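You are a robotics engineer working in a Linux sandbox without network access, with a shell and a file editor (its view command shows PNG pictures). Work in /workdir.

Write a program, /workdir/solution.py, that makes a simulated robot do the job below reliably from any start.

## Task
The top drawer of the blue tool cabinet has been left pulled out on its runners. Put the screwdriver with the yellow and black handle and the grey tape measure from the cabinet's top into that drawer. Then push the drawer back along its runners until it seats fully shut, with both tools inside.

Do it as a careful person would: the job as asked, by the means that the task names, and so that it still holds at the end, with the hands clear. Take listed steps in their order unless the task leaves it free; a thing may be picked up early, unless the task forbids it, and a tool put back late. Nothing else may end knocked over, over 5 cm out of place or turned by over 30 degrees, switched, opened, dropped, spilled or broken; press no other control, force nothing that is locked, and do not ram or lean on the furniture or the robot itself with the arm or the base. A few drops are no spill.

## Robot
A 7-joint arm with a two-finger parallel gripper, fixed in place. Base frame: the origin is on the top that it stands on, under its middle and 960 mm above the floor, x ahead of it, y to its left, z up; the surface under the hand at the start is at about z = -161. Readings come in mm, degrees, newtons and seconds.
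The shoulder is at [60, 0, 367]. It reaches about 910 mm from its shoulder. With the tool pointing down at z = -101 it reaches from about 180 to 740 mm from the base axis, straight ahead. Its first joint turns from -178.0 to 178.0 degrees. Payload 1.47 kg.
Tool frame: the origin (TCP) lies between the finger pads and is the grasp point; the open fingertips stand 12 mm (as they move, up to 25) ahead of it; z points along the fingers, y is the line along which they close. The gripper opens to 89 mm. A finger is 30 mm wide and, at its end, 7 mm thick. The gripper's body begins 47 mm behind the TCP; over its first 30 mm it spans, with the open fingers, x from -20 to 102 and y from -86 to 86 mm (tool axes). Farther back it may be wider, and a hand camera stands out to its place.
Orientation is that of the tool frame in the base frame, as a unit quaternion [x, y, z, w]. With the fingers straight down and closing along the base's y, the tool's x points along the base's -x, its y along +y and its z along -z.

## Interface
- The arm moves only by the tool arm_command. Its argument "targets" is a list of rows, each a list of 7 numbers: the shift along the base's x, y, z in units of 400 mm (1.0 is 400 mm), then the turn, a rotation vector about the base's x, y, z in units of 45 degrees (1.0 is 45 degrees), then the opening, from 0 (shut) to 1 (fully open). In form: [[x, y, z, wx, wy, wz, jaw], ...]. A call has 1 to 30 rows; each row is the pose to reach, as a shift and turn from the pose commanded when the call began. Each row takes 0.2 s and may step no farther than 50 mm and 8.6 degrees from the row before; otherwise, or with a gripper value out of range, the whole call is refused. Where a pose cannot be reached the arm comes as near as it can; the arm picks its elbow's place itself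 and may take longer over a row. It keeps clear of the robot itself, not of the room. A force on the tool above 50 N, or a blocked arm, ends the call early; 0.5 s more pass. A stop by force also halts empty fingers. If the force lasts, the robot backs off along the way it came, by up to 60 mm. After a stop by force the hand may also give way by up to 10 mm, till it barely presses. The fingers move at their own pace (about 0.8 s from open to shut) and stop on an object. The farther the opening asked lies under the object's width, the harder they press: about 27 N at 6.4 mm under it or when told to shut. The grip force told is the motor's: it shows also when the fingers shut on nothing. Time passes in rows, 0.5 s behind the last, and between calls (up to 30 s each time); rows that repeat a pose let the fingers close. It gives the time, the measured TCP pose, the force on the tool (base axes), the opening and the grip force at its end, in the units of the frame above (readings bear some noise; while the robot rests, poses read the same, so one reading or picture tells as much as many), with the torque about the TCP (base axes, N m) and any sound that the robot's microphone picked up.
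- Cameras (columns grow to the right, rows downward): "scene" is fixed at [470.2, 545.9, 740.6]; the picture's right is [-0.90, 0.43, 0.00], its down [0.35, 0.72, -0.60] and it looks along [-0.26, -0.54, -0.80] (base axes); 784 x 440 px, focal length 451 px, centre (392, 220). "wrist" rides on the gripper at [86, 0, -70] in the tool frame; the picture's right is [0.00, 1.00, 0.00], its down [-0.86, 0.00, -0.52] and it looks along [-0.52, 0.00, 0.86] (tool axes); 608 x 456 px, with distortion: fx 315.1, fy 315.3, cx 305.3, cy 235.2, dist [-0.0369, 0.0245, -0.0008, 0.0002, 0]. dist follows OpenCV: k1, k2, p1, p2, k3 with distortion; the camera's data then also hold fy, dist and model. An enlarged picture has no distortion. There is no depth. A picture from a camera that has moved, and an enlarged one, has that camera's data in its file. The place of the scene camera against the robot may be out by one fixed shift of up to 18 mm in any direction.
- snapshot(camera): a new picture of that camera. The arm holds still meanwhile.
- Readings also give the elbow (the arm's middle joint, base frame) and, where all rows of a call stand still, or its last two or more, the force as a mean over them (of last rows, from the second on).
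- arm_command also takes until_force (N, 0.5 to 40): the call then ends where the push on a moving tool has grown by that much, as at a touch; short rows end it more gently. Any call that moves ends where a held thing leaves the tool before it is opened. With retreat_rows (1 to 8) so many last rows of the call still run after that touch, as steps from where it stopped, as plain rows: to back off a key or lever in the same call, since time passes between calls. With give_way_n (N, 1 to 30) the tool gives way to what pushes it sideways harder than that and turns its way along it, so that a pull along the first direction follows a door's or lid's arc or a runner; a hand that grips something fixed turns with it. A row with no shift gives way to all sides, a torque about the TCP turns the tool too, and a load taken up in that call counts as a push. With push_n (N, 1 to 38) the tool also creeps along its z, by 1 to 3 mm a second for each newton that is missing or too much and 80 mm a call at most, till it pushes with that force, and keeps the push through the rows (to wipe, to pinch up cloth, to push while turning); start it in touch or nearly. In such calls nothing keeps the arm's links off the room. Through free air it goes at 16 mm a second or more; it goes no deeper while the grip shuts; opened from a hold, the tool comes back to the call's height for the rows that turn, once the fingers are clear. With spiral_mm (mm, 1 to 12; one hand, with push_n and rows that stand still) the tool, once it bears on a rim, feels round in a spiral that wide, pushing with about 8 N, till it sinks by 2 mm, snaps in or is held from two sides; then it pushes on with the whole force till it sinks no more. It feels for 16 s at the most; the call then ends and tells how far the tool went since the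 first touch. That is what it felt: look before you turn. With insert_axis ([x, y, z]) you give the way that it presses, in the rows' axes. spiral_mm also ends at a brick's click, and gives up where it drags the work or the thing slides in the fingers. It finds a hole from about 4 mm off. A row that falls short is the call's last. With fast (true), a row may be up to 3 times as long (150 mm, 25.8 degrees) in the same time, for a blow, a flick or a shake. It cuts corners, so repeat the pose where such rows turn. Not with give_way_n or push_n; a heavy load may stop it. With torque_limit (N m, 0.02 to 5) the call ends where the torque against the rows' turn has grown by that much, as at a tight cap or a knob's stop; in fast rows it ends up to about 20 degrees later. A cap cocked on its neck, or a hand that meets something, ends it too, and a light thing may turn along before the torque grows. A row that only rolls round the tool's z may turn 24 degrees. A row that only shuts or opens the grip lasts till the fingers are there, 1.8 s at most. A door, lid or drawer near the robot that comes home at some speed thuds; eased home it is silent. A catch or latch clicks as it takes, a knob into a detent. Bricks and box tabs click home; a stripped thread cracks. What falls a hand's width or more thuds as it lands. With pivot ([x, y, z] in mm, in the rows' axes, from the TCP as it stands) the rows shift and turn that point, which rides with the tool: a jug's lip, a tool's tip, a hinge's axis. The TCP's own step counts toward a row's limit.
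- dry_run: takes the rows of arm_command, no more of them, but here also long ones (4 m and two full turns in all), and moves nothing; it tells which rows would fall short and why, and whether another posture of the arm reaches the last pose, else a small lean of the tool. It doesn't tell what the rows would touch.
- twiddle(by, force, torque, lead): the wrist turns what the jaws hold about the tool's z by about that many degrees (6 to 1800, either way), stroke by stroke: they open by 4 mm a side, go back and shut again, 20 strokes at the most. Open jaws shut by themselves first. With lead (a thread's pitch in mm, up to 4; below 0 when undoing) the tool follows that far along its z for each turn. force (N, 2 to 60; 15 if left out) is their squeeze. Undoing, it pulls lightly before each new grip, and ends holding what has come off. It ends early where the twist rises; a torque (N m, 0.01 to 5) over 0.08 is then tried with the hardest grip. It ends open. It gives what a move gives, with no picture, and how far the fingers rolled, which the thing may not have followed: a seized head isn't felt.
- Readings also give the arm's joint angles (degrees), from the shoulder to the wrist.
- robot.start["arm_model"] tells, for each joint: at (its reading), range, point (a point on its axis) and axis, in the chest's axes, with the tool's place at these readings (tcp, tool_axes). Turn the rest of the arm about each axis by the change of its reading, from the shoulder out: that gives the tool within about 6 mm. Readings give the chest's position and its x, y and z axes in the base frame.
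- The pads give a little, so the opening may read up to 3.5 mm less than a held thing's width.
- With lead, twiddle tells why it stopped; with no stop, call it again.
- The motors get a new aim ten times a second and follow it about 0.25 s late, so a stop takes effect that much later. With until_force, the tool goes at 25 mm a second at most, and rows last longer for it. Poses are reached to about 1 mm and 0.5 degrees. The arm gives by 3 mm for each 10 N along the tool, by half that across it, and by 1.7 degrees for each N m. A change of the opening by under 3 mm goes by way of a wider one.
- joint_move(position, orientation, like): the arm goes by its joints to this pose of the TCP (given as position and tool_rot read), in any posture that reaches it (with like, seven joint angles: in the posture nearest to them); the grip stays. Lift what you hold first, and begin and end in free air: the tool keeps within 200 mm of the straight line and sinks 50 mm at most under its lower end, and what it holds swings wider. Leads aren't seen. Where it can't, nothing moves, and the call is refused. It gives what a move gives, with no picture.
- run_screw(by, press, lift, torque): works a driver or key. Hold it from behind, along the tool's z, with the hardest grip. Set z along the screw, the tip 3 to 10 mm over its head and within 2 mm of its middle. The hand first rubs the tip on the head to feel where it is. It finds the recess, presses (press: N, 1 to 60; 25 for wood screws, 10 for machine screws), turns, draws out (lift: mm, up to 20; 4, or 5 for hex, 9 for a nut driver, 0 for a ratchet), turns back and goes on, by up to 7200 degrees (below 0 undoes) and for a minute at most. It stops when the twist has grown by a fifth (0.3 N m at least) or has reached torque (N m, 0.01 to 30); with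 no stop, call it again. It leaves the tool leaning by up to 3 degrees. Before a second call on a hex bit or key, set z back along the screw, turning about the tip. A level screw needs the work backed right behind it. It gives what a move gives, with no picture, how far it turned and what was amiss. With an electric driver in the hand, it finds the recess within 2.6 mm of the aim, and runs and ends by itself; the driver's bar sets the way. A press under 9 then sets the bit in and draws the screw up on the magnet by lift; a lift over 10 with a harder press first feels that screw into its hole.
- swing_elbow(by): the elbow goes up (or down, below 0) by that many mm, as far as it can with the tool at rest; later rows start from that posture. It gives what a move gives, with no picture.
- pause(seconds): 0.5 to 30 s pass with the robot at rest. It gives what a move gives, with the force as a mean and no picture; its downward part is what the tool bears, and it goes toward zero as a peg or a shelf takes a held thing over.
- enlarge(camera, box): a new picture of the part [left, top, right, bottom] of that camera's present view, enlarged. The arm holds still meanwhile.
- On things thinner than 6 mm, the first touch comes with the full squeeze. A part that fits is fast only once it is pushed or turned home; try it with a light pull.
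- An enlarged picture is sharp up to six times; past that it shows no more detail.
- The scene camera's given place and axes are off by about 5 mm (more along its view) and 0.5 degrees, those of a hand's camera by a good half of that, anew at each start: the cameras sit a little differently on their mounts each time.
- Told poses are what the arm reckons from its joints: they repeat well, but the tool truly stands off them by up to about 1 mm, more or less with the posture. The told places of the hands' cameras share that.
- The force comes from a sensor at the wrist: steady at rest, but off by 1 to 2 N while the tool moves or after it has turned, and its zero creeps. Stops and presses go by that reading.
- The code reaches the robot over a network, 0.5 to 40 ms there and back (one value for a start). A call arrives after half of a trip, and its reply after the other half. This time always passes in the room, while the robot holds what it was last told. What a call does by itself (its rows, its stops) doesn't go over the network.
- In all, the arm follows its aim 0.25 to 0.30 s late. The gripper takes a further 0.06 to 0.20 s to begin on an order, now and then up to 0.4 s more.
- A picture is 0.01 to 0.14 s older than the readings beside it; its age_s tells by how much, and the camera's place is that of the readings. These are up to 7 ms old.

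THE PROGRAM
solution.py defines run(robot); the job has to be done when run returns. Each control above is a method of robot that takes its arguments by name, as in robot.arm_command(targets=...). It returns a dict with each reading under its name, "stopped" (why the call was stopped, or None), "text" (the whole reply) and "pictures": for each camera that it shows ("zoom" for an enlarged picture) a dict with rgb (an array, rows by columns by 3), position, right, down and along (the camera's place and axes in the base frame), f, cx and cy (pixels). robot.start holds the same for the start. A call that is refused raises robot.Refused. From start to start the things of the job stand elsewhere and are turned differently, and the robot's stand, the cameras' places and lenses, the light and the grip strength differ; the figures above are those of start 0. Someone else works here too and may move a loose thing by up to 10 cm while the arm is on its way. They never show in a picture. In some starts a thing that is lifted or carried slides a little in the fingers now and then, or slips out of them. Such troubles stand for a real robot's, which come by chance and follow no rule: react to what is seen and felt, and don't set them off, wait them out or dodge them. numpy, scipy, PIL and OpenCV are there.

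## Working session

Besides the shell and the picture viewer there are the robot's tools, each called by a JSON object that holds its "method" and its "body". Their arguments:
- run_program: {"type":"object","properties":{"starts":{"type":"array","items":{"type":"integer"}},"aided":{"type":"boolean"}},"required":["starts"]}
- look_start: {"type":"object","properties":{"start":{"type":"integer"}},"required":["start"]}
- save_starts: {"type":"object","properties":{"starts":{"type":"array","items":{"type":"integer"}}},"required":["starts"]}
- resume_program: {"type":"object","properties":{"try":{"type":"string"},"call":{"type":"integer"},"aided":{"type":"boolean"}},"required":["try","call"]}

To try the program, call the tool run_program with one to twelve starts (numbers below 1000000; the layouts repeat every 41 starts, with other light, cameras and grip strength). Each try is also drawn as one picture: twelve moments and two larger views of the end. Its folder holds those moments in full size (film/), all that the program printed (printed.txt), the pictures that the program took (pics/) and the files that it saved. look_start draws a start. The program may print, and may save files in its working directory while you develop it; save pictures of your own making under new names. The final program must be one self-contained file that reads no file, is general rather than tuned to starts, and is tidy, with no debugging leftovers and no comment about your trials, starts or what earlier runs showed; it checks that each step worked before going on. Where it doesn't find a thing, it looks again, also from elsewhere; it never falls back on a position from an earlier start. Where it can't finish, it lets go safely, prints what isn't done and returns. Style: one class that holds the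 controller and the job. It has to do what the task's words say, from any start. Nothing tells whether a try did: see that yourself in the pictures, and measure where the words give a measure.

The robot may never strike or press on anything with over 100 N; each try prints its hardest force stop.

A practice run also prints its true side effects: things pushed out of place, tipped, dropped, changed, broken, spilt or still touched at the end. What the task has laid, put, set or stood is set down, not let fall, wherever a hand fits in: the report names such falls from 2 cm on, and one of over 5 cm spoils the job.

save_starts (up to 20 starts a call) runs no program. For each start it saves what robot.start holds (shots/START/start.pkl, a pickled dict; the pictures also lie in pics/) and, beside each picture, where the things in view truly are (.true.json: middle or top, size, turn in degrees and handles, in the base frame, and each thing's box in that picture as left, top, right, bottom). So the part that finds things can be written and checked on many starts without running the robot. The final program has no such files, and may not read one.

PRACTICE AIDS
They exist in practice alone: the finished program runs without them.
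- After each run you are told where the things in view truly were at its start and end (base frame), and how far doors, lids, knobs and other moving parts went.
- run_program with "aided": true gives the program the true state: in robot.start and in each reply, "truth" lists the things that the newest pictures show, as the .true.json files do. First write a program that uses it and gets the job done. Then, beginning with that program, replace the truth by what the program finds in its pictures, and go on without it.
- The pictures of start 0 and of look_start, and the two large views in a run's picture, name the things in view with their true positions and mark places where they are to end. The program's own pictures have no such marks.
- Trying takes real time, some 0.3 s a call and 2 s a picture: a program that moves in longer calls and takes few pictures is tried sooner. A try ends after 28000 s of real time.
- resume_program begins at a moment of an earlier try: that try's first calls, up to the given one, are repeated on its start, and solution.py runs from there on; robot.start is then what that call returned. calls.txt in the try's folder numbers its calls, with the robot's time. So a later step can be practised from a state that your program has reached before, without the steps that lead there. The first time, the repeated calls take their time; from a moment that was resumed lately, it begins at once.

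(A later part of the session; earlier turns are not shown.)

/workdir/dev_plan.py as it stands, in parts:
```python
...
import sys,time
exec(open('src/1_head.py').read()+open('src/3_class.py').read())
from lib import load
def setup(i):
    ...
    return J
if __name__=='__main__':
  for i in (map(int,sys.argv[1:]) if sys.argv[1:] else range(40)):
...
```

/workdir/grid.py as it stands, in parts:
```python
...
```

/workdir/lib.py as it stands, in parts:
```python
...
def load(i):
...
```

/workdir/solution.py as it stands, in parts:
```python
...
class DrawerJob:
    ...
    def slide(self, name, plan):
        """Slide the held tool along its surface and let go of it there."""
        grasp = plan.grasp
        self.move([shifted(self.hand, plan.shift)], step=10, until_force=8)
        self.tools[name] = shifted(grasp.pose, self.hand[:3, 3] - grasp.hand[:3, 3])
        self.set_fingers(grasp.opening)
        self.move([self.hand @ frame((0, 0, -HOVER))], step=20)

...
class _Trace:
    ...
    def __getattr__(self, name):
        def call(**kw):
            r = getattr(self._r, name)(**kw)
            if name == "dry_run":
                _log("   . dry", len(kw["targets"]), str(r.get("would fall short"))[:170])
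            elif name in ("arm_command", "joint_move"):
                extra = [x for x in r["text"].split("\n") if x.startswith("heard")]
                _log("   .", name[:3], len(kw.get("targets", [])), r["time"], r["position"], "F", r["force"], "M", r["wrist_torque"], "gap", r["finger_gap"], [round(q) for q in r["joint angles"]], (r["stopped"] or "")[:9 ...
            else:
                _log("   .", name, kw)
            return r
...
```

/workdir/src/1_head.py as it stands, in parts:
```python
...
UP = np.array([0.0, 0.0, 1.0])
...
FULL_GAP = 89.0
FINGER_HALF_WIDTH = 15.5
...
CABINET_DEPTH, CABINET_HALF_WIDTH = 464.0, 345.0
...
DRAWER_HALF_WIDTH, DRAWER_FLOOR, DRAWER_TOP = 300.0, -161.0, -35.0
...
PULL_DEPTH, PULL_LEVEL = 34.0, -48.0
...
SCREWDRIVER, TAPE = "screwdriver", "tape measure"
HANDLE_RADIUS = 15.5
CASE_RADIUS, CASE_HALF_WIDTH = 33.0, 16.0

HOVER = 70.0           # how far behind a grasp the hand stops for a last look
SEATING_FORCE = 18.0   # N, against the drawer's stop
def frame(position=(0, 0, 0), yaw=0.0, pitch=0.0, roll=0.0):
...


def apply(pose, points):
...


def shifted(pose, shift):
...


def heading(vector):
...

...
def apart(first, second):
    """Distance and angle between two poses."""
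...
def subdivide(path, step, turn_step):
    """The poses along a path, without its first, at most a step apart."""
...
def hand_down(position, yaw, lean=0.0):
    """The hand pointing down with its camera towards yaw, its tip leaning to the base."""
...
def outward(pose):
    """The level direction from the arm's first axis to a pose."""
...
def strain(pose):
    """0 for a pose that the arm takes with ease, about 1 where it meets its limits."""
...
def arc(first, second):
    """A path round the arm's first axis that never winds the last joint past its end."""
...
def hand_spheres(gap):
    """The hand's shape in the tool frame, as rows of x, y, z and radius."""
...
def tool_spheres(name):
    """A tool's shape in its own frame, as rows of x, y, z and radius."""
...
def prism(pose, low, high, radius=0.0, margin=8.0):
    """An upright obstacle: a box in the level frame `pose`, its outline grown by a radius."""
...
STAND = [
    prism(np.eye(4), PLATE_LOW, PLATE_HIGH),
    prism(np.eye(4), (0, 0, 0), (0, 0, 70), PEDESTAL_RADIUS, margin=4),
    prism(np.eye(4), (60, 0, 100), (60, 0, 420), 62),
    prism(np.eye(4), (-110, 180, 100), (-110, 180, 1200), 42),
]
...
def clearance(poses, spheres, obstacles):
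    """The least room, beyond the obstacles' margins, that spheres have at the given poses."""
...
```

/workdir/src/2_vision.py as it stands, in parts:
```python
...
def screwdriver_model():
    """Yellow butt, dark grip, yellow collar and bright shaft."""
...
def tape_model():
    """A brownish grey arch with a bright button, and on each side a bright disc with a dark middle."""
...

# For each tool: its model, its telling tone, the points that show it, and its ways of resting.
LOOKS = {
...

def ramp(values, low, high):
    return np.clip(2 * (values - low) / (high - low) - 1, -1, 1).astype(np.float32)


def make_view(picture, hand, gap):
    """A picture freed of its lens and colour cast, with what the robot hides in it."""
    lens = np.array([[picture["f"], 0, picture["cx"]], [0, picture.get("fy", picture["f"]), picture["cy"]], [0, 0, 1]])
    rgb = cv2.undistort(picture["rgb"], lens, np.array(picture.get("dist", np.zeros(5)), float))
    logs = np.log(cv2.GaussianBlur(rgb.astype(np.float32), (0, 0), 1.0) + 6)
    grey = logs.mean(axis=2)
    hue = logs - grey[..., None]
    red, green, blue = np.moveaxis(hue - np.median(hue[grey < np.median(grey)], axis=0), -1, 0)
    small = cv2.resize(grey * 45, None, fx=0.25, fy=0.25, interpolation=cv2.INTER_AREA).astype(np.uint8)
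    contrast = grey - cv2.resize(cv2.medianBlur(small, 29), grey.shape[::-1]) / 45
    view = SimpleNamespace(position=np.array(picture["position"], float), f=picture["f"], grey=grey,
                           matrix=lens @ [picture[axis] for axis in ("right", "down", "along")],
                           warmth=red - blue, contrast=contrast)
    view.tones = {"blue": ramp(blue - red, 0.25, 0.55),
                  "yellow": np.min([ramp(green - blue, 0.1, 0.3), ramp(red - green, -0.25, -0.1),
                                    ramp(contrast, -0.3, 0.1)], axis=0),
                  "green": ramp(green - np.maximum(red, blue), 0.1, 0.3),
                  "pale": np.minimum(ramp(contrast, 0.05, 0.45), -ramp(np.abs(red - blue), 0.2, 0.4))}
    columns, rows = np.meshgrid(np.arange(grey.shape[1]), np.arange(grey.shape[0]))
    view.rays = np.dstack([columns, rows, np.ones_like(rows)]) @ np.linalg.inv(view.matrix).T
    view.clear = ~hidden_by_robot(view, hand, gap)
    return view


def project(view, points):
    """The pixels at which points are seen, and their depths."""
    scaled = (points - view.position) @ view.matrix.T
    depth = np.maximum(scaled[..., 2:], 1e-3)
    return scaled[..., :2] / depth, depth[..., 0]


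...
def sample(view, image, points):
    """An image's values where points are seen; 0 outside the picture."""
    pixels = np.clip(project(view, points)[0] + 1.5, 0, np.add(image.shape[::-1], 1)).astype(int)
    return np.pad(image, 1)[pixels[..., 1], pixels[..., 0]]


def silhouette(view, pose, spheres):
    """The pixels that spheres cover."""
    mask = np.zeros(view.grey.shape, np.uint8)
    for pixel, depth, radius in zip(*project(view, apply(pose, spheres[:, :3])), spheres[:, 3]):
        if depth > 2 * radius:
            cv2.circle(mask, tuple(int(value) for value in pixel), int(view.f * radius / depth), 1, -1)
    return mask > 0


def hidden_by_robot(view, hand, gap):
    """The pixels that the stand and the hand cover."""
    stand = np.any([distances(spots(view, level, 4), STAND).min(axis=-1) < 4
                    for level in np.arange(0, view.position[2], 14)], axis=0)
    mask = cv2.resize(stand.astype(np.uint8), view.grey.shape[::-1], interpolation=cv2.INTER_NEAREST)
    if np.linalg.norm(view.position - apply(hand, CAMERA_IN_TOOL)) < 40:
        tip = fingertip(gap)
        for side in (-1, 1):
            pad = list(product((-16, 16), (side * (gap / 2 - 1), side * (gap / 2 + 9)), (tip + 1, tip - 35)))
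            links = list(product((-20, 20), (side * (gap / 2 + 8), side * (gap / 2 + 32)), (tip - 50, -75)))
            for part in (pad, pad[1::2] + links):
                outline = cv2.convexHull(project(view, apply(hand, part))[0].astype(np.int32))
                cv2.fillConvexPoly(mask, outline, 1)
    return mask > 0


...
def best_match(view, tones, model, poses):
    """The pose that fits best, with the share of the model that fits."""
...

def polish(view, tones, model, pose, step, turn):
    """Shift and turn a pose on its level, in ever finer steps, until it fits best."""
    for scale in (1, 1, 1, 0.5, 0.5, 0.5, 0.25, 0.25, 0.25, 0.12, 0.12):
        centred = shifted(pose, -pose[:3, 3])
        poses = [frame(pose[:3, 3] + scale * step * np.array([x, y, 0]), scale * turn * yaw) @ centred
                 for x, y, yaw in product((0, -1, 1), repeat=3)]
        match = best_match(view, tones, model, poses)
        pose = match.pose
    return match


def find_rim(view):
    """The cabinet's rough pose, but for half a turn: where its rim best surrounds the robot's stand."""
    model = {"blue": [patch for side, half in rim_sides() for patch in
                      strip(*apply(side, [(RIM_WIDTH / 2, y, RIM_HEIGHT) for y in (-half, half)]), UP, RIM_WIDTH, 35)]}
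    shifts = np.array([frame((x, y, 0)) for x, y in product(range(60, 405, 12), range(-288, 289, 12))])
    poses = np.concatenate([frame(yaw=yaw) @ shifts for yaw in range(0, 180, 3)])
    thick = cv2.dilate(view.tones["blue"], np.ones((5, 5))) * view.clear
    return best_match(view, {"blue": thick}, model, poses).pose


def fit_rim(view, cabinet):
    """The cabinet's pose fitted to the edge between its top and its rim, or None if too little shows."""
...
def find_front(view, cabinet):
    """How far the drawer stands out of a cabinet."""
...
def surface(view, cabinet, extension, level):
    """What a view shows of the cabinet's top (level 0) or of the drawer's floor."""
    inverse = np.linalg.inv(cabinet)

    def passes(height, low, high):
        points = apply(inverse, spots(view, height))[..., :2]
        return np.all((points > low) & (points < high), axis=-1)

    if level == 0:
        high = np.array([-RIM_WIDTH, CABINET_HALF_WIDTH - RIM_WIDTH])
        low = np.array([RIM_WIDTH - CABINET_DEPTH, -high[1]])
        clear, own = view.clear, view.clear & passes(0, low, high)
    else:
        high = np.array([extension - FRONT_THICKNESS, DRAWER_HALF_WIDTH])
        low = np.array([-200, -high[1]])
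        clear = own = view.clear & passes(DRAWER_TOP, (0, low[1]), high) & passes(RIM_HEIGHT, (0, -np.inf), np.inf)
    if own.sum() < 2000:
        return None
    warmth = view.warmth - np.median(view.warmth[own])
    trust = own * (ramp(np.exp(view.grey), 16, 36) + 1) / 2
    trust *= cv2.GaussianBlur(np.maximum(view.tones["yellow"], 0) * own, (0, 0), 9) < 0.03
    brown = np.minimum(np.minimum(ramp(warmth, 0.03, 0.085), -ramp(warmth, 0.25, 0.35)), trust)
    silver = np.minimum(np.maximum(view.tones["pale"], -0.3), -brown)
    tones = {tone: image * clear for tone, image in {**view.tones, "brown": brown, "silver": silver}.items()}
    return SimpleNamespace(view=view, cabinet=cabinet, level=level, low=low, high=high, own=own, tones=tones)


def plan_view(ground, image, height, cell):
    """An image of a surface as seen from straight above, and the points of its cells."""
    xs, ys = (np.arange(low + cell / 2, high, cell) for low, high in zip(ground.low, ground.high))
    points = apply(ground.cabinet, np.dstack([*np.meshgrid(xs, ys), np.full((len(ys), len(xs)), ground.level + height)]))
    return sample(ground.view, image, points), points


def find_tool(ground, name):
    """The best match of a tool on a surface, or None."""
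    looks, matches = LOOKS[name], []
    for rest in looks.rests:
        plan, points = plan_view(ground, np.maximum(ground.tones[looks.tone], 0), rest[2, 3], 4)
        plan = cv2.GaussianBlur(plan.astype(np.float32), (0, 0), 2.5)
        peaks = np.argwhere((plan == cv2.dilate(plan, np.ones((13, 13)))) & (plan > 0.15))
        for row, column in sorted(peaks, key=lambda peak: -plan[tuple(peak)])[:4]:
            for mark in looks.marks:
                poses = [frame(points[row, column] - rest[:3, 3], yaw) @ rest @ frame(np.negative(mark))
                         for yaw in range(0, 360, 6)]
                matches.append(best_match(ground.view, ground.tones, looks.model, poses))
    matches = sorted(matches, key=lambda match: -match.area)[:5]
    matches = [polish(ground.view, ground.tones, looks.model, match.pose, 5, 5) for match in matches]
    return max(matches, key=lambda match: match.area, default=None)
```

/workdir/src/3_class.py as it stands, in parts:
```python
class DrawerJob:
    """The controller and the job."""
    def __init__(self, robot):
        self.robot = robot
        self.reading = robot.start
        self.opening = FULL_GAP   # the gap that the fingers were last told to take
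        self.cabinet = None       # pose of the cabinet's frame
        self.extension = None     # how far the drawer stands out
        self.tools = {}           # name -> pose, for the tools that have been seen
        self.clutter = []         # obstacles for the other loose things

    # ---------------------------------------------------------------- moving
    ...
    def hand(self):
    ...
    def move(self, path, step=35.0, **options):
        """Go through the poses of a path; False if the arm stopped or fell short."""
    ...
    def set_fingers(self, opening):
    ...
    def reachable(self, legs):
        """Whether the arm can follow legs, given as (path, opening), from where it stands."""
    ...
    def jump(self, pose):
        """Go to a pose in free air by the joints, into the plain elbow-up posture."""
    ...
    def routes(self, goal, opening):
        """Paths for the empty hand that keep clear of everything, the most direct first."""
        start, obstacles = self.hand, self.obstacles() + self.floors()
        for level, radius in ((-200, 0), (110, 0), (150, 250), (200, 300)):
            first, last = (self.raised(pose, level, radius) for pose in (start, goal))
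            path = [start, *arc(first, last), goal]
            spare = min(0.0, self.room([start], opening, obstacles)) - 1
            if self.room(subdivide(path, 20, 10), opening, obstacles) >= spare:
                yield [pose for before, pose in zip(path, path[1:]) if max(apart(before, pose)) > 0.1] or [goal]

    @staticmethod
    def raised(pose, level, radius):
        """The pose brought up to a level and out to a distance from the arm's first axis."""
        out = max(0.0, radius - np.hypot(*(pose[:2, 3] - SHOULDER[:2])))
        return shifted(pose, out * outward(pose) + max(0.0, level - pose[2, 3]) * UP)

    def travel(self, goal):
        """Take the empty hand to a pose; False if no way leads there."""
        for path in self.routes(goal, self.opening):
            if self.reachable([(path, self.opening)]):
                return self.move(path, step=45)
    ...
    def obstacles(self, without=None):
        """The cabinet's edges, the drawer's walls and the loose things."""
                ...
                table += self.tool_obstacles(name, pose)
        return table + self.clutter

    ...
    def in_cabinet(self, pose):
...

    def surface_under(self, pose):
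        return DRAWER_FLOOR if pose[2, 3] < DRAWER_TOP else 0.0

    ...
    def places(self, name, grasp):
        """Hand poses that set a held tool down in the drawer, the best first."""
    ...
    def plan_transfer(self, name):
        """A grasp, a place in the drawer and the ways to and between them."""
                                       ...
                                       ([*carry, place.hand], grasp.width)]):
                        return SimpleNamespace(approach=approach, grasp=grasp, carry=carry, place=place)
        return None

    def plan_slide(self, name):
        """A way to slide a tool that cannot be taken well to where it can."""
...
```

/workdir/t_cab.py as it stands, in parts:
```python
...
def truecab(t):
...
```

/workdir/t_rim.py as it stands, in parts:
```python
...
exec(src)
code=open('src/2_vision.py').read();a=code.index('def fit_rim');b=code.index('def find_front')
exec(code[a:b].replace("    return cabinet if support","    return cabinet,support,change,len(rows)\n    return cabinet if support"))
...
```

```bash
cd /workdir; sed -i 's/^cv2.imwrite.*/grid(ims,"v\/a.png",4,400)/' t_over.py; python t_over.py 008_start28:4 007_start37:2 007_start25:11:d 007_start37:11:d 008_start40:2 007_start25:7 007_start22:7 007_start37:1 | tr '\n' ';'
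```

```text
008_start28:4 screwdriver 0.53;008_start28:4 tape measure -0.26;007_start37:2 screwdriver 0.23;007_start37:2 tape measure -0.19;007_start25:11:d screwdriver 0.35;007_start25:11:d tape measure 0.59;007_start37:11:d screwdriver -0.02;007_start37:11:d tape measure 0.56;008_start40:2 screwdriver 0.57;008_start40:2 tape measure 0.48;007_start25:7 tape measure 0.4;007_start22:7 tape measure 0.24;007_start37:1 screwdriver 0.83;007_start37:1 tape measure -0.13;
```

View /workdir/v/a.png

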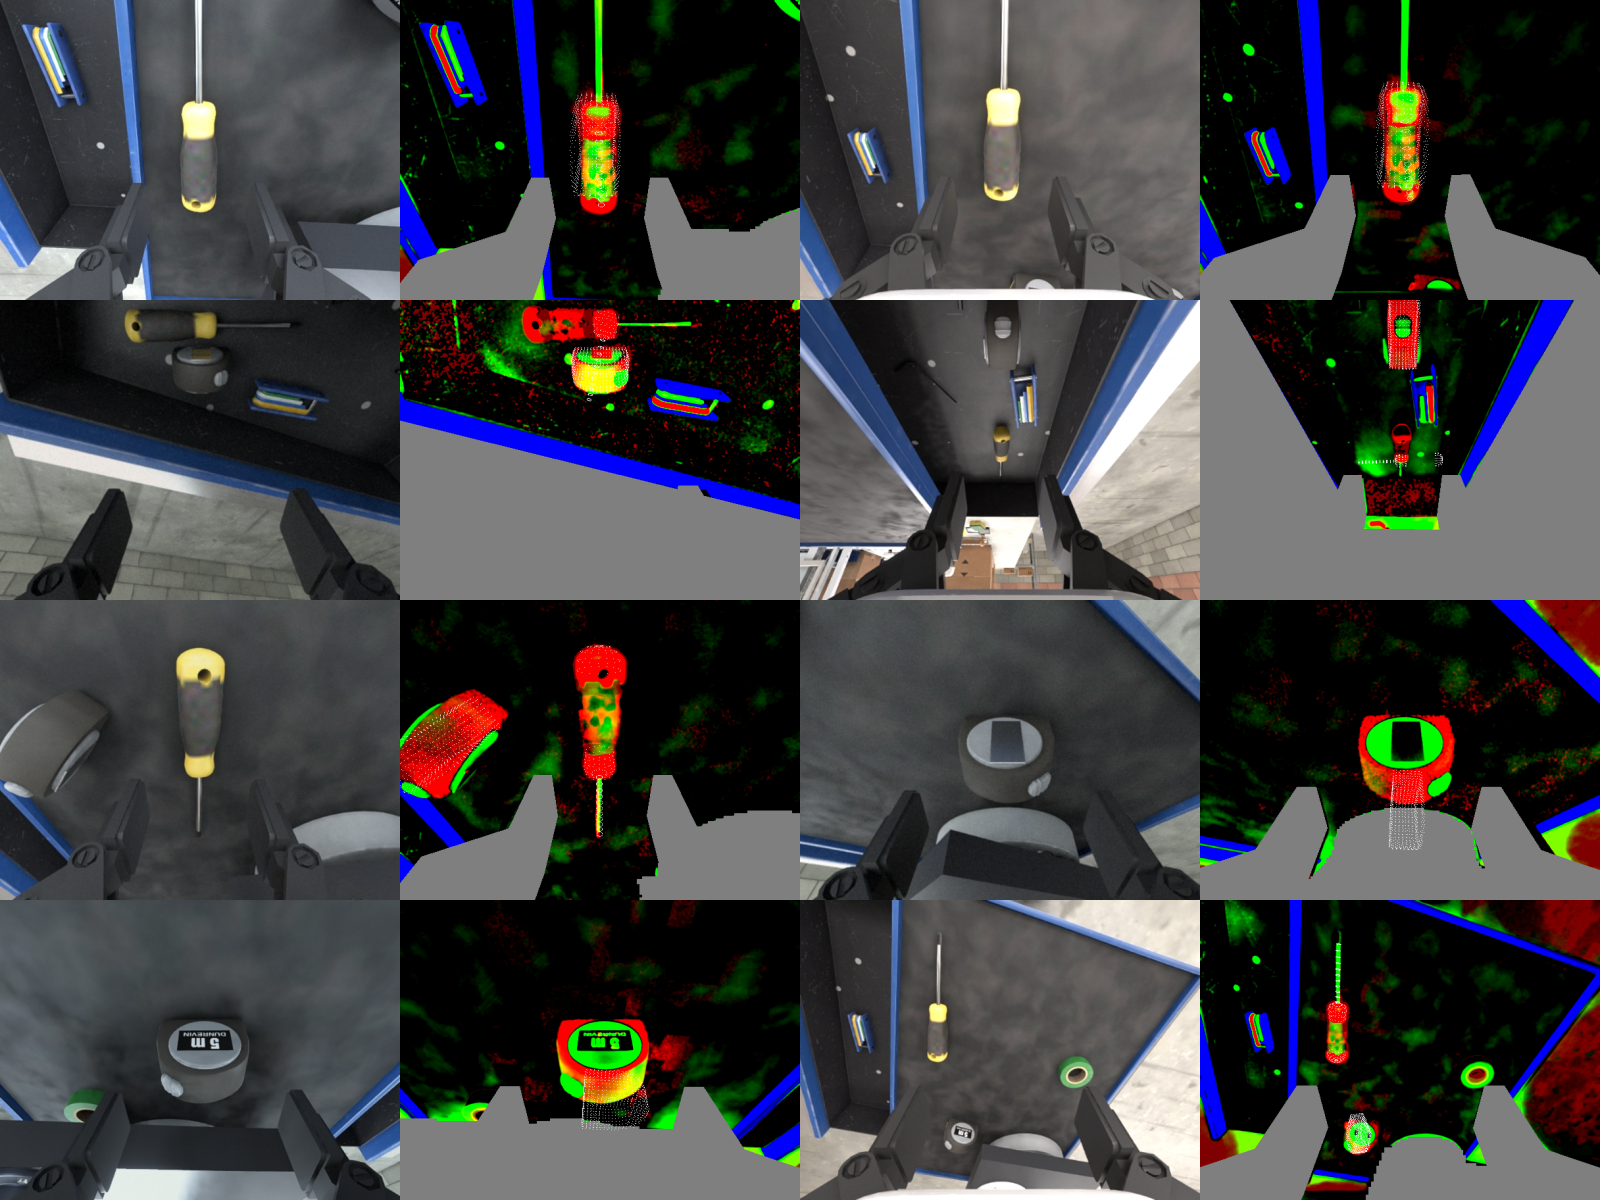

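```bash
cd /workdir; python - <<'E'
s=open('src/2_vision.py').read()
a=s.index('def find_tool(')
s=s[:a]+'''def find_tool(ground, name, guess=None):
    """The best match of a tool on a surface, or None."""
    looks, view, matches = LOOKS[name], ground.view, []
    sparse = {tone: np.array(patches)[::5] for tone, patches in looks.model.items()}
    plan, points = plan_view(ground, np.maximum(ground.tones[looks.tone], 0), looks.rests[0][2, 3], 4)
    plan = cv2.GaussianBlur(plan.astype(np.float32), (0, 0), 2.5)
    peaks = np.argwhere((plan == cv2.dilate(plan, np.ones((13, 13)))) & (plan > 0.15))
    turns = np.array([frame(yaw=yaw) for yaw in range(0, 360, looks.turn)])
    for row, column in sorted(peaks, key=lambda peak: -plan[tuple(peak)])[:4]:
        spot = (*points[row, column, :2], ground.level)
        for rest, mark in product(looks.rests, looks.marks):
            poses = np.concatenate([frame(np.add(spot, (x, y, 0))) @ turns @ rest @ frame((-mark, 0, 0))
                                    for x, y in product(looks.offsets, repeat=2)])
            matches.append(best_match(view, ground.tones, sparse, poses))
    poses = [match.pose for match in sorted(matches, key=lambda match: -match.area)[:4]]
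    if guess is not None:
        poses.append(guess)
    matches = [polish(view, ground.tones, looks.model, pose) for pose in poses]
    return max(matches, key=lambda match: match.area, default=None)
'''
a=s.index('# For each tool: its model');b=s.index('def ramp(')
s=s[:a]+'''# For each tool: its model, its ways of resting, its telling tone, the places along its x that
# show this tone, and the shifts and the step of turning with which a spot of that tone is tried.
LOOKS = {
    SCREWDRIVER: SimpleNamespace(
        model=screwdriver_model(), rests=[frame((0, 0, HANDLE_RADIUS))],
        tone="yellow", marks=(-13, -94), offsets=range(-10, 11, 5), turn=4),
    TAPE: SimpleNamespace(
        model=tape_model(),
        rests=[frame((0, 0, CASE_RADIUS))] + [frame((0, 0, CASE_HALF_WIDTH), roll=roll) for roll in (-90, 90)],
        tone="brown", marks=(0,), offsets=range(-42, 43, 7), turn=15),
}


'''+s[b:]
a=s.index('def polish(');b=s.index('def find_rim(')
s=s[:a]+'''def polish(view, tones, model, pose):
    """Shift and turn a pose on its level, in ever finer steps, until it fits best."""
    for step in (4, 4, 4, 2, 2, 2, 2, 1, 1, 1, 0.5, 0.5):
        centred = shifted(pose, -pose[:3, 3])
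        poses = [frame(pose[:3, 3] + (step * x, step * y, 0), step * yaw) @ centred
                 for x, y, yaw in product((0, -1, 1), repeat=3)]
        match = best_match(view, tones, model, poses)
        pose = match.pose
    return match


'''+s[b:]
s=s.replace('''    columns, rows = np.meshgrid''','''    view.tones["yellow"][(rgb[..., 0] > 235) & (view.tones["yellow"] < 0)] = 0
    columns, rows = np.meshgrid''')
open('src/2_vision.py','w').write(s)
E
export OMP_NUM_THREADS=1; time python t_tools.py 2>&1 | grep -E "Error" ; python t_rec.py
```

```text
== screwdriver 0 141 time 0.08
 good 66 scores(vis>.8) [0.44 0.54 0.64 0.74 0.99] err mean [ 0.6 -0.8  0.5] sd [2.6 2.5 0. ] max [9.9 5.5 0.5] yaw max [0.5 2.5 4.5]
  false 007_start7 12 0.26 False 0 None None None
  false 008_start0 12 0.20 False 0 None None None
  false 008_start10 12 0.17 False 0 None None None
  false 008_start6 12 0.15 False 0 None None None
== screwdriver -161 124 time 0.10
 good 38 scores(vis>.8) [-0.03  0.3   0.59  0.68  0.83] err mean [ 0.4 -0.9  0.5] sd [2.5 2.2 0. ] max [7.5 6.4 0.5] yaw max [0.5 1.8 2.5]
  false 008_start12 11 0.17 True 0.41 [ 7.1 10.2  0.5] 12.0 True
  false 008_start10 0 0.11 False 0 None None None
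  false 008_start0 0 0.11 False 0 None None None
  false 008_start1 0 0.11 False 0 None None None
== tape measure 0 151 time 0.30
 good 63 scores(vis>.8) [0.2  0.28 0.46 0.6  0.89] err mean [ 0.7 -0.6  0. ] sd [3.1 2.5 0. ] max [10.   7.9  0. ] yaw max [1.5 5.5 7. ]
  false 008_start20 2 0.34 True 0.44 [3.1 2.  0. ] -163.0 True
  false 006_start19 0 0.29 True 1.0 [-2.6 -6.5  0. ] 12.0 True
  false 008_start6 2 0.25 True 0.61 [ 3.6 -9.6  0. ] 159.0 True
  false 006_start19 2 0.17 True 0.36 [-2.4 -5.3  0. ] 22.0 True
  missed 006_start19 0 0.29 1.0 [-2.6 -6.5  0. ] 12.0 True
  missed 007_start25 0 0.09 0.71 [-6.1 -8.2  0. ] -15.0 True
  missed 008_start10 0 -0.01 1.0 [  6.7 -14.3   0. ] 37.0 True
  missed 008_start20 0 0.04 0.94 [-7.  20.9  0. ] 57.0 True
  missed 008_start24 0 0.16 0.9 [ 46.3  32.2 -17. ] 95.0 False
== tape measure -161 131 time 0.22
 good 38 scores(vis>.8) [0.38 0.48 0.69 0.77 0.95] err mean [ 0.1  0.2 -0.1] sd [2.2 2.4 0.2] max [4.9 5.1 1. ] yaw max [2.  4.5 6.5]
  false 008_start6 2 0.29 False 0 None None None
  false 006_start19 6 0.19 False 0 None None None
  false 008_start16 1 0.17 False 0 None None None
  false 007_start1 4 0.17 False 0 None None None
real	1m7.426s
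user	2m7.893s
sys	0m0.468s
```

```bash
cd /workdir; cat >> src/2_vision.py <<'E'


def find_clutter(ground, known):
    """A surface's cells that show well, and the heights in them of coloured and of thin black things."""
    view = ground.view
    steep = view.rays[..., 2] < -0.6 * np.linalg.norm(view.rays, axis=-1)
    usable = cv2.erode((ground.own & steep & ~known).astype(np.uint8), np.ones((13, 13))) > 0
    coloured = np.max([view.tones[tone] for tone in ("blue", "green", "yellow")], axis=0) > 0.5
    shade = np.exp(view.grey)
    around = cv2.medianBlur(np.clip(shade, 0, 255).astype(np.uint8), 17)
    heights = 0
    for mask, height, least in ((coloured & (shade > 28), 30, 25), (shade < 0.88 * around - 3, 6, 30)):
        _, labels, stats, _ = cv2.connectedComponentsWithStats((mask & usable).astype(np.uint8))
        mask = ((labels > 0) & (stats[labels, cv2.CC_STAT_AREA] >= least)).astype(np.uint8)
        plan, _ = plan_view(ground, cv2.dilate(mask, np.ones((3, 3))), height / 2)
        heights = np.maximum(heights, plan * height)
    return plan_view(ground, usable, 0)[0] & plan_view(ground, usable, 15)[0], heights
E
python - <<'E'
s=open('/workdir/src/2_vision.py').read()
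s=s.replace("def plan_view(ground, image, height, cell):","def plan_view(ground, image, height):").replace("np.arange(low + cell / 2, high, cell)","np.arange(low + CELL / 2, high, CELL)").replace("looks.rests[0][2, 3], 4)","looks.rests[0][2, 3])")
open('/workdir/src/2_vision.py','w').write(s)
s=open('/workdir/src/1_head.py').read()
s=s.replace("HOVER = 70.0 ","CELL = 4.0             # the grain of the maps of the top and of the drawer's floor\nHOVER = 70.0 ")
open('/workdir/src/1_head.py','w').write(s)
E
cat > t_clut.py <<'E'
import pickle,glob
exec(open('t_cab.py').read().split("def one")[0])
NAMES={SCREWDRIVER:'cross screwdriver',TAPE:'tape measure'}
ims=[]
for r in sorted(glob.glob('runs/00[678]*'))[1:19]:
    S=pickle.load(open(r+'/shots.pkl','rb'));C=truecab({t['name']:t for t in S[0]['truth']});s=S[0]
    v=make_view(s['pic'],s['hand'],s['gap']);C=fit_rim(v,C);T={t['name']:t for t in s['truth']}
    known=np.zeros(v.grey.shape,bool)
    for n,m in NAMES.items():
        if m in T: known|=silhouette(v,frame(T[m]['centre'],T[m]['yaw']),tool_spheres(n)+(0,0,0,6))
    o=[]
    for level in (0,-161):
        g=surface(v,C,220,level);seen,h=find_clutter(g,known)
        im=np.zeros(h.shape+(3,),np.uint8);im[seen]=70;im[h==6]=(0,255,255);im[h==30]=(0,0,255);o.append(im[:, 35:] if level else im)
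    o[1]=np.pad(o[1],((9,9),(0,3),(0,0)),constant_values=200)
    ims.append(cv2.resize(np.pad(np.hstack(o),((0,3),(0,0),(0,0)),constant_values=200),None,fx=1.4,fy=1.4,interpolation=0))
cv2.imwrite('v/a.png',np.vstack([np.hstack(ims[i:i+6]) for i in range(0,18,6)]))
E
python t_clut.py
```

```text
(no output)
```

View /workdir/v/a.png

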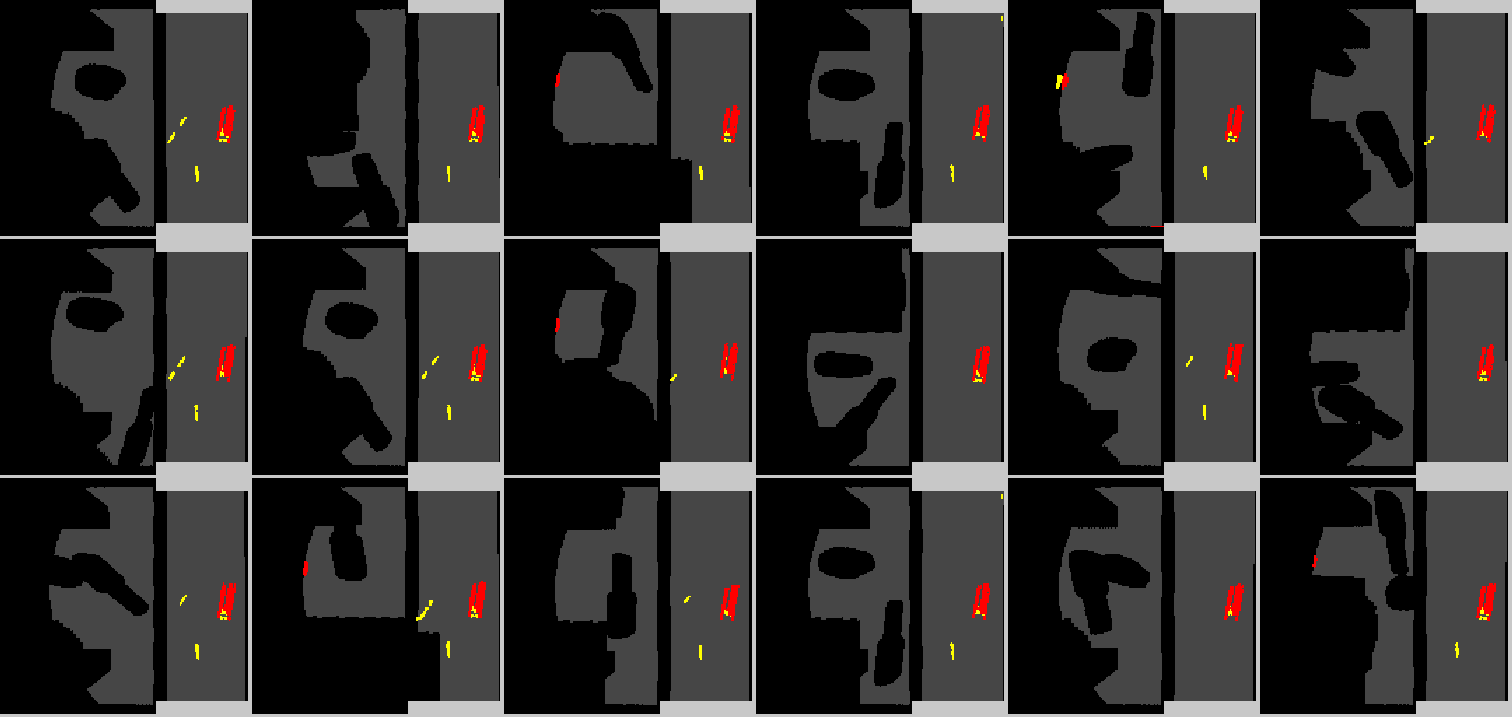

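```bash
cd /workdir; ls runs/008_start1; cat runs/008_start1/printed.txt | head; cat > t_carry.py <<'E'
exec(open('dev_plan.py').read().split("if __name__")[0])
def margin(J,p):
    x,y,_=apply(np.linalg.inv(J.cabinet),p)
    return min(x+CABINET_DEPTH,J.extension-15-x,(CABINET_HALF_WIDTH if x<-40 else 300)-abs(y))
def one(i):
    J=setup(i);o=f"{i}:"
    for n in (SCREWDRIVER,TAPE):
        P=J.plan_transfer(n)
        if P is None: o+=' none';continue
        g=P.grasp;ms=[margin(J,p[:3,3]) for p in subdivide([g.hand,*P.carry],10,10)]
        o+=f" {ms[0]:.0f}/{min(ms):.0f}/{ms[-1]:.0f}"
        J.tools[n]=P.place.hand@g.held
    return o
if __name__=='__main__':
    from multiprocessing import Pool
    print(' | '.join(Pool().map(one,range(40))))
E
OMP_NUM_THREADS=1 python t_carry.py
```

```text
calls.txt
film
film.png
pics
printed.txt
shots.pkl
solution.py
trace.txt
screwdriver True
LOST tape measure 67.3 [304.1, 331.2, 26.2] stopped in row 4: the held thing left the tool; the commanded pose is now the measured one
tape measure True
stop at [ 49.41390719  -0.07071068 -46.5       ]
0: 114/87/102 228/103/103 | 1: none 245/103/103 | 2: 285/101/101 185/102/102 | 3: 271/103/103 187/103/103 | 4: 290/102/102 113/102/102 | 5: 210/102/102 172/103/103 | 6: 131/93/103 237/102/102 | 7: 264/105/105 178/98/103 | 8: 274/103/103 159/100/103 | 9: 268/103/103 71/71/102 | 10: 218/103/103 103/102/102 | 11: 259/102/102 131/102/102 | 12: 165/102/102 282/102/102 | 13: 136/75/101 328/102/102 | 14: 264/101/101 78/78/103 | 15: 293/102/102 120/103/103 | 16: 212/93/101 231/103/103 | 17: 203/102/102 204/102/102 | 18: 150/102/103 107/94/103 | 19: 295/102/102 182/102/102 | 20: 232/102/102 90/42/61 | 21: 204/102/102 295/102/102 | 22: 99/71/103 241/102/102 | 23: 256/103/103 97/97/103 | 24: 312/102/102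 56/56/103 | 25: 127/88/103 116/73/73 | 26: 172/102/102 124/93/102 | 27: 264/102/102 251/102/102 | 28: none 259/102/102 | 29: 268/116/116 100/94/103 | 30: 64/64/103 203/102/102 | 31: 298/102/102 126/103/103 | 32: 300/102/102 158/102/102 | 33: 249/102/102 72/72/103 | 34: 264/103/103 199/102/102 | 35: 69/41/101 267/102/102 | 36: 311/105/105 193/103/103 | 37: 209/102/102 238/102/102 | 38: 249/102/102 133/103/103 | 39: 171/102/102 164/103/103
```

```bash
cd /workdir; python - <<'E'
s=open('src/2_vision.py').read()
a=s.index('def silhouette(');b=s.index('def hidden_by_robot(')
s=s[:a]+s[b:]
s=s.replace("f=picture[\"f\"], grey=grey,","grey=grey,").replace("warmth=red - blue, contrast=contrast)","warmth=red - blue)")
s=s.replace('''    """The pixels at which points are seen, and their depths."""
    scaled = (points - view.position) @ view.matrix.T
    depth = np.maximum(scaled[..., 2:], 1e-3)
    return scaled[..., :2] / depth, depth[..., 0]''','''    """The pixels at which points are seen."""
    scaled = (points - view.position) @ view.matrix.T
    return scaled[..., :2] / np.maximum(scaled[..., 2:], 1e-3)''')
s=s.replace("project(view, points)[0] + 1.5","project(view, points) + 1.5").replace("project(view, apply(hand, part))[0].astype","project(view, apply(hand, part)).astype")
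s=s.replace("low=low, high=high, own=own, tones=tones)","low=low, high=high,\n                           clear=clear, own=own, tones=tones)")
a=s.index('def find_clutter(')
s=s[:a]+'''def find_clutter(ground):
    """A surface's cells that show well, and in them the heights of coloured and of thin black things."""
    view = ground.view
    steep = view.rays[..., 2] < -0.55 * np.linalg.norm(view.rays, axis=-1)
    usable = cv2.erode((ground.own & steep).astype(np.uint8), np.ones((13, 13))) > 0
    shade = np.exp(view.grey)
    kinds = [((np.maximum(view.tones["blue"], view.tones["green"]) > 0.5) & (shade > 28), BULKY)]
    if ground.level == DRAWER_FLOOR:
        around = cv2.medianBlur(np.clip(shade, 0, 255).astype(np.uint8), 17)
        kinds.append((shade < 0.92 * around - 2.5, FLAT))
    heights = 0
    for mask, height in kinds:
        _, labels, stats, _ = cv2.connectedComponentsWithStats((mask & usable).astype(np.uint8))
        mask = ((labels > 0) & (stats[labels, cv2.CC_STAT_AREA] >= 30)).astype(np.uint8)
        heights = np.maximum(heights, height * plan_view(ground, cv2.dilate(mask, np.ones((3, 3))), height / 2)[0])
    return plan_view(ground, usable, 0)[0] & plan_view(ground, usable, BULKY / 2)[0], heights


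def clutter_obstacles(ground, heights):
    """A box round each patch in a surface's map of heights."""
    boxes = []
    for height, margin in ((BULKY, 6), (FLAT, 2)):
        mask = cv2.morphologyEx((heights == height).astype(np.uint8), cv2.MORPH_CLOSE, np.ones((6, 6)))
        for contour in cv2.findContours(mask, cv2.RETR_EXTERNAL, cv2.CHAIN_APPROX_SIMPLE)[0]:
            middle, size, yaw = cv2.minAreaRect(contour)
            pose = ground.cabinet @ frame((*ground.low + np.add(middle, 0.5) * CELL, ground.level), yaw)
            half = np.multiply(size, CELL / 2)
            boxes.append(prism(pose, (*-half, 0), (*half, height), margin=margin))
    return boxes
'''
s=s.replace("np.ones((6, 6))","np.ones((5, 5))")
open('src/2_vision.py','w').write(s)

s=open('src/1_head.py').read()
s=s.replace("CELL = 4.0 ","BULKY, FLAT = 30, 6    # the heights assumed for other loose things\nSURE, FAINT = 0.4, 0.2  # shares of a model that must fit: to believe it, and to look closer\nCELL = 4.0 ")
open('src/1_head.py','w').write(s)

s=open('src/3_class.py').read()
s=s.replace('''        self.clutter = []         # obstacles for the other loose things
''','''        self.hints = {}           # name -> where to look first for a tool that is missing
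        self.heights = {}         # level -> map of the other loose things on that surface
        self.clutter = {}         # level -> those things as obstacles
''')
s=s.replace("return table + self.clutter","return table + sum(self.clutter.values(), [])")
s=s.replace("((-200, 0), (110, 0), (150, 250), (200, 300))","((100, 0), (150, 250), (200, 300), (-200, 0))")
s=s.replace('''    def surface_under(self, pose):
        return''','''    @staticmethod
    def surface_under(pose):
        return''')
s=s.replace("return SimpleNamespace(approach=approach, grasp=grasp, carry=carry, place=place)","return SimpleNamespace(approach=approach, grasp=grasp, carry=carry, place=place, shift=None)")
open('src/3_class.py','w').write(s)
E
cat > src/4_sight.py <<'E'

    # ---------------------------------------------------------------- seeing

    def take_view(self, camera="wrist"):
        return make_view(self.robot.snapshot(camera=camera)["pictures"][camera], self.hand, self.gap)

    def locate(self):
        """Find the cabinet roughly from afar, then exactly from above its drawer."""
        views = [make_view(self.reading["pictures"][camera], self.hand, self.gap) for camera in ("scene", "wrist")]
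        for azimuth in (0, 60, -60, -120, 0):
            rim = find_rim(views[0])
            ends = (rim, rim @ frame((-CABINET_DEPTH, 0, 0), 180))
            self.cabinet = max(ends, key=lambda end: sum(find_front(view, end).area for view in views))
            if self.jump(self.overlook()):
                view = self.take_view()
                self.cabinet = fit_rim(view, self.cabinet)
                if self.cabinet is not None and (front := find_front(view, self.cabinet)).score > FAINT:
                    self.extension = front.extension
                    self.look(view)
                    return True
            self.jump(hand_down(apply(frame(yaw=azimuth), (420, 0, 330)), azimuth))
            views = [self.take_view("wrist"), self.take_view("scene")]
        return False

    def look(self, view=None):
        """Bring up to date what the hand's camera shows; gives the names of the tools that it shows."""
        view, seen = view or self.take_view(), []
        grounds = {level: ground for level in (0.0, DRAWER_FLOOR)
                   if (ground := surface(view, self.cabinet, self.extension, level))}
        for level, ground in grounds.items():
            shown, heights = find_clutter(ground)
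            self.heights[level] = np.where(shown, heights, np.maximum(heights, self.heights.get(level, 0)))
            self.clutter[level] = clutter_obstacles(ground, self.heights[level])
        for name in LOOKS:
            known = self.tools.get(name)
            home = None if known is None else grounds.get(self.surface_under(known))
            matches = [find_tool(ground, name, known if ground is home else None) for ground in grounds.values()]
            best = max(filter(None, matches), key=lambda match: match.score, default=None)
            if best and best.score >= SURE:
                self.tools[name] = best.pose
                seen.append(name)
            elif best and best.score >= FAINT:
                self.hints[name] = best.pose
            elif home and sample(view, home.own, apply(known, tool_spheres(name)[:, :3])).all():
                self.forget(name)
        return seen

    def forget(self, name, near=None):
        known = self.tools.pop(name, None)
        self.hints[name] = known if near is None else near

    def overlook(self):
        """The hand pose from which its camera sees the open drawer and the top's front."""
        return hand_down(apply(self.cabinet, (125, 0, 300)), heading(self.cabinet[:3, 0]))

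    def vantage(self, point, height, turn):
        """A hand pose from which its camera sees a point."""
        spot = frame(point)
        pose = self.raised(shifted(spot, 30 * outward(spot)), max(point[2] + height, 120), 280)
        return hand_down(pose[:3, 3], heading(outward(pose)) + turn)

    def vantages(self, name):
        """Hand poses to look for a tool from: round any hint at its place, then all over the cabinet."""
        side = 1.0 if self.in_cabinet(np.eye(4))[1] < 0 else -1.0
        general = [self.vantage(apply(self.cabinet, (x, y * side, 0)), height, turn * side) for x, y, height, turn in (
            (-170, 200, 260, 0), (-340, 220, 220, 30), (-60, -230, 240, 0), (-120, 60, 190, -40),
            (-330, -260, 220, 0), (-200, 260, 150, -60))]
        general += [hand_down(apply(self.cabinet, (x, y, level)), heading(self.cabinet[:3, 0]))
                    for x, y, level in ((125, 0, 300), (170, -150, 130), (170, 150, 130))]
        for pose in general:
            if (hint := self.hints.pop(name, None)) is not None:
                yield from (self.vantage(hint[:3, 3], 190, turn) for turn in (0, 60, -60))
                self.hints.pop(name, None)
            yield pose

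    def search(self, name):
        """Look for a tool until its place is known; False if it shows nowhere."""
        for pose in self.vantages(name):
            if name in self.tools:
                break
            self.opening = FULL_GAP
            if self.travel(pose):
                self.look()
        return name in self.tools

    def stowed(self, name):
        return name in self.tools and self.surface_under(self.tools[name]) == DRAWER_FLOOR
E
cat > src/5_job.py <<'E'

    # --------------------------------------------------------------- the job

    def holds(self, grasp):
        return max(2.0, grasp.width - 10) < self.gap < grasp.width + 8

    def still_there(self, name):
        """Look again; True if the tool shows where it was thought to be."""
        expected = self.tools[name]
        if name not in self.look():
            self.forget(name, self.hints.get(name, expected))
            return False
        return apart(self.tools[name], expected)[0] < 12

    def pick(self, name, plan):
        """Take the tool; True if it is then held."""
        grasp = plan.grasp
        self.opening = grasp.opening
        if not self.move(plan.approach, step=45):
            return False
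        self.move([grasp.hand], step=5, until_force=5)
        if apart(self.hand, grasp.hand)[0] < 5 and self.between_fingers(name):
            self.set_fingers(0)
            if self.holds(grasp):
                return True
            self.set_fingers(grasp.opening)
        print(f"The {name} is not between the fingers; looking again.")
        self.move([grasp.hover], step=20)
        self.still_there(name)
        return False

    def between_fingers(self, name):
        """Whether the tool that the open fingers have come down on lies as expected."""
        pose, view = self.tools[name], self.take_view()
        ground = surface(view, self.cabinet, self.extension, self.surface_under(pose))
        match = polish(view, ground.tones, LOOKS[name].model, pose)
        print("between", name, round(match.score, 2), np.round(apart(match.pose, pose), 1))
        return match.score > FAINT and apart(match.pose, pose)[0] < 12

    def lower(self, pose):
        """Lower the held tool until it touches; gives how far above a pose that was."""
        self.move([shifted(pose, 20 * UP)], step=5, until_force=4)
        if not self.reading["stopped"]:
            self.move([shifted(pose, -12 * UP)], step=2.5, until_force=4)
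        return self.hand[2, 3] - pose[2, 3]

    def release(self, opening, level):
        """Open the fingers and rise to a level."""
        self.set_fingers(opening)
        self.move([shifted(self.hand, 50 * UP)], step=15)
        self.move([self.raised(self.hand, level, 0)])

    def put(self, name, plan):
        """Carry the held tool to the drawer and set it down there."""
        grasp, place, level = plan.grasp, plan.place, plan.carry[-1][2, 3]
        arrived = self.move(plan.carry[:1], step=15) and self.move(plan.carry[1:], step=30)
        if arrived and self.holds(grasp) and self.lower(place.hand) > 14 and self.holds(grasp):
            # Something is in the way: take the next best place.
            self.move([self.raised(self.hand, level, 0)], step=20)
            place = next((other for other in self.places(name, grasp)
                          if apart(other.hand, place.hand)[0] > 90), place)
            arrived = self.move(arc(self.hand, self.raised(place.hand, level, 0)), step=30)
            if arrived:
                self.lower(place.hand)
        if not self.holds(grasp):
            print(f"The {name} slipped out of the fingers; looking for it.")
            self.forget(name, shifted(self.hand, -self.hand[2, 3] * UP))
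            self.release(place.release, level)
            return
        if not arrived:
            print(f"The way to the drawer is blocked; setting the {name} back.")
            self.move(arc(self.hand, self.raised(grasp.hand, self.hand[2, 3], 0)), step=20)
            self.lower(grasp.hand)
        self.tools[name] = self.hand @ grasp.held
        self.release(place.release, level)
        self.still_there(name)

    def slide(self, name, plan):
        """Slide the held tool along its surface and let go of it there."""
        grasp = plan.grasp
        self.move([shifted(self.hand, plan.shift)], step=10, until_force=8)
        self.tools[name] = shifted(grasp.pose, self.hand[:3, 3] - grasp.hand[:3, 3])
        self.set_fingers(grasp.opening)
        self.move([self.hand @ frame((0, 0, -HOVER))], step=20)
        self.still_there(name)

    def stow(self, name):
        """Bring a tool into the drawer, as far as there is a way to."""
        confirmed = False
        for _ in range(14):
            if not self.search(name) or self.stowed(name):
                return
            plan = self.plan_transfer(name) or self.plan_slide(name)
            if plan is None:
                return
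            if not confirmed:
                self.opening = plan.grasp.opening
                self.move(plan.approach, step=45)
                confirmed = self.still_there(name)
                continue
            confirmed = False
            if self.pick(name, plan):
                (self.put if plan.shift is None else self.slide)(name, plan)

    def review(self):
        """Look over the drawer, and straighten the arm if its elbow has wandered."""
        self.opening = FULL_GAP
        if self.travel(self.overlook()) and abs(self.reading["joint angles"][2]) > 45:
            self.jump(self.overlook())
        self.look()

    def push_line(self):
        """The way to the open drawer's pull, and the hand's poses before it and just past its shut place."""
        along = heading(self.cabinet[:3, 0])
        touch, lines = PULL_DEPTH + FINGER_HALF_WIDTH, []
        for y in np.arange(-240, 241, 30):
            first, last = (hand_down(apply(self.cabinet, (x, y, PULL_LEVEL + 2)), along)
                           for x in (self.extension + touch + 25, touch - 25))
            room = clearance(subdivide([first, last], 20, 10), hand_spheres(0), STAND)
            if room >= 0:
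                effort = max(strain(first), strain(shifted(first, 150 * UP)), strain(last))
                lines.append((abs(y) / 200 + 3 * effort ** 2 + max(0.0, 1 - room / 20), first, last))
        for _, first, last in sorted(lines, key=lambda line: line[0]):
            above = shifted(first, 130 * UP)
            for path in self.routes(above, 0):
                if self.reachable([([*path, *subdivide([above, first, last], 80, 30)], 0)]):
                    return path, first, last
        return None

    def shut(self):
        """Push the drawer home with the closed fingers; True if it then sits at its stop."""
        line = self.push_line()
        if line is None:
            return False
        path, first, last = line
        self.opening, way = 0, self.cabinet[:3, 0]
        seated = False
        if self.move(path, step=45) and self.move([first], step=5, until_force=5):
            if self.move([shifted(last, 50 * way)], step=5, until_force=SEATING_FORCE):
                self.move([last], step=2.5, until_force=SEATING_FORCE - 5)
            left = self.in_cabinet(self.hand)[0] - PULL_DEPTH - FINGER_HALF_WIDTH
            print("left", left, self.reading["stopped"], "click" in self.reading["text"])
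            seated = bool(self.reading["stopped"]) and left < 8
            self.move([shifted(self.hand, 35 * way)], step=15)
        self.move([self.raised(self.hand, 170, 0)])
        return seated

    def work(self):
        """Do the job; gives what is not done, or None."""
        if not self.locate():
            return "the cabinet with its open drawer was not found"
        for name in LOOKS:
            self.search(name)
        for name in [*LOOKS] * 3:
            if not self.stowed(name):
                self.stow(name)
                self.review()
        missing = [name for name in LOOKS if not self.stowed(name)]
        if missing:
            return f"the {' and the '.join(missing)} could not be put into the drawer, which is left open"
        return None if self.shut() else "the drawer did not seat"

    def run(self):
        try:
            undone = self.work()
        except self.robot.Refused as refusal:
            undone = f"the robot refused a command ({refusal})"
            if self.opening == 0 and self.gap > 2:
                self.lower(shifted(self.hand, (DRAWER_FLOOR + 30 - self.hand[2, 3]) * UP))
                self.release(min(self.gap + 16, FULL_GAP), 120)
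        print(f"Not done: {undone}." if undone else "Both tools are in the drawer and it is shut.")


def run(robot):
    DrawerJob(robot).run()
E
cat > src/9_trace.py <<'E'


import pickle as _pickle
def _log(*a):
    with open('trace.txt', 'a') as f: print(*a, file=f)
_print = print
def print(*a, **k):
    _print(*a, **k)
    if not k: _log("#", *a)
_JOB = []
class _Trace:
    def __init__(self, robot):
        self._r = robot; self.start = robot.start; self.Refused = robot.Refused; self.shots = []
    def __getattr__(self, name):
        def call(**kw):
            r = getattr(self._r, name)(**kw)
            if name == "dry_run":
                if r.get("would fall short"): _log("   . dry", len(kw["targets"]), str(r.get("would fall short"))[:120])
            elif name in ("arm_command", "joint_move"):
                extra = [x for x in r["text"].split("\n") if x.startswith("heard")]
                _log("   .", name[:3], len(kw.get("targets", [])), r["time"], r["position"], "F", r["force"], "gap", r["finger_gap"], [round(q) for q in r["joint angles"]], (r["stopped"] or "")[:60], *extra)
            elif name == "snapshot":
                J = _JOB[0]
                _log("   . snapshot", len(self.shots))
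                self.shots.append(dict(pic=r["pictures"][kw["camera"]], hand=J.hand, gap=J.gap, t=J.reading["time"], cabinet=J.cabinet, ext=J.extension, tools=dict(J.tools), clutter=dict(J.clutter), truth=r.get("truth")))
                _pickle.dump(self.shots, open("shots.pkl", "wb"))
            return r
        return call
_find = find_tool
def find_tool(ground, name, guess=None):
    m = _find(ground, name, guess)
    if m and m.score > 0.1: _log("      ", name[:5], int(ground.level), "%.2f" % m.score, m.pose[:3, 3].round(), round(heading(m.pose[:3, 0])))
    return m
def run(robot):
    J = DrawerJob(_Trace(robot)); _JOB[:] = [J]
    J.run()
    _log("cabinet", J.cabinet[:2, 3].round(1), round(heading(J.cabinet[:3, 0]), 1), J.extension)
E
cat > build.sh <<'E'
cd /workdir/src; cat 1_head.py 2_vision.py 3_class.py 4_sight.py 5_job.py $1 > ../solution.py; cd ..; python -c "import solution"
E
mv src/4_truth.py src/old_truth.txt; sh build.sh 9_trace.py; wc solution.py
```

```text
 1103  6599 55640 solution.py
```

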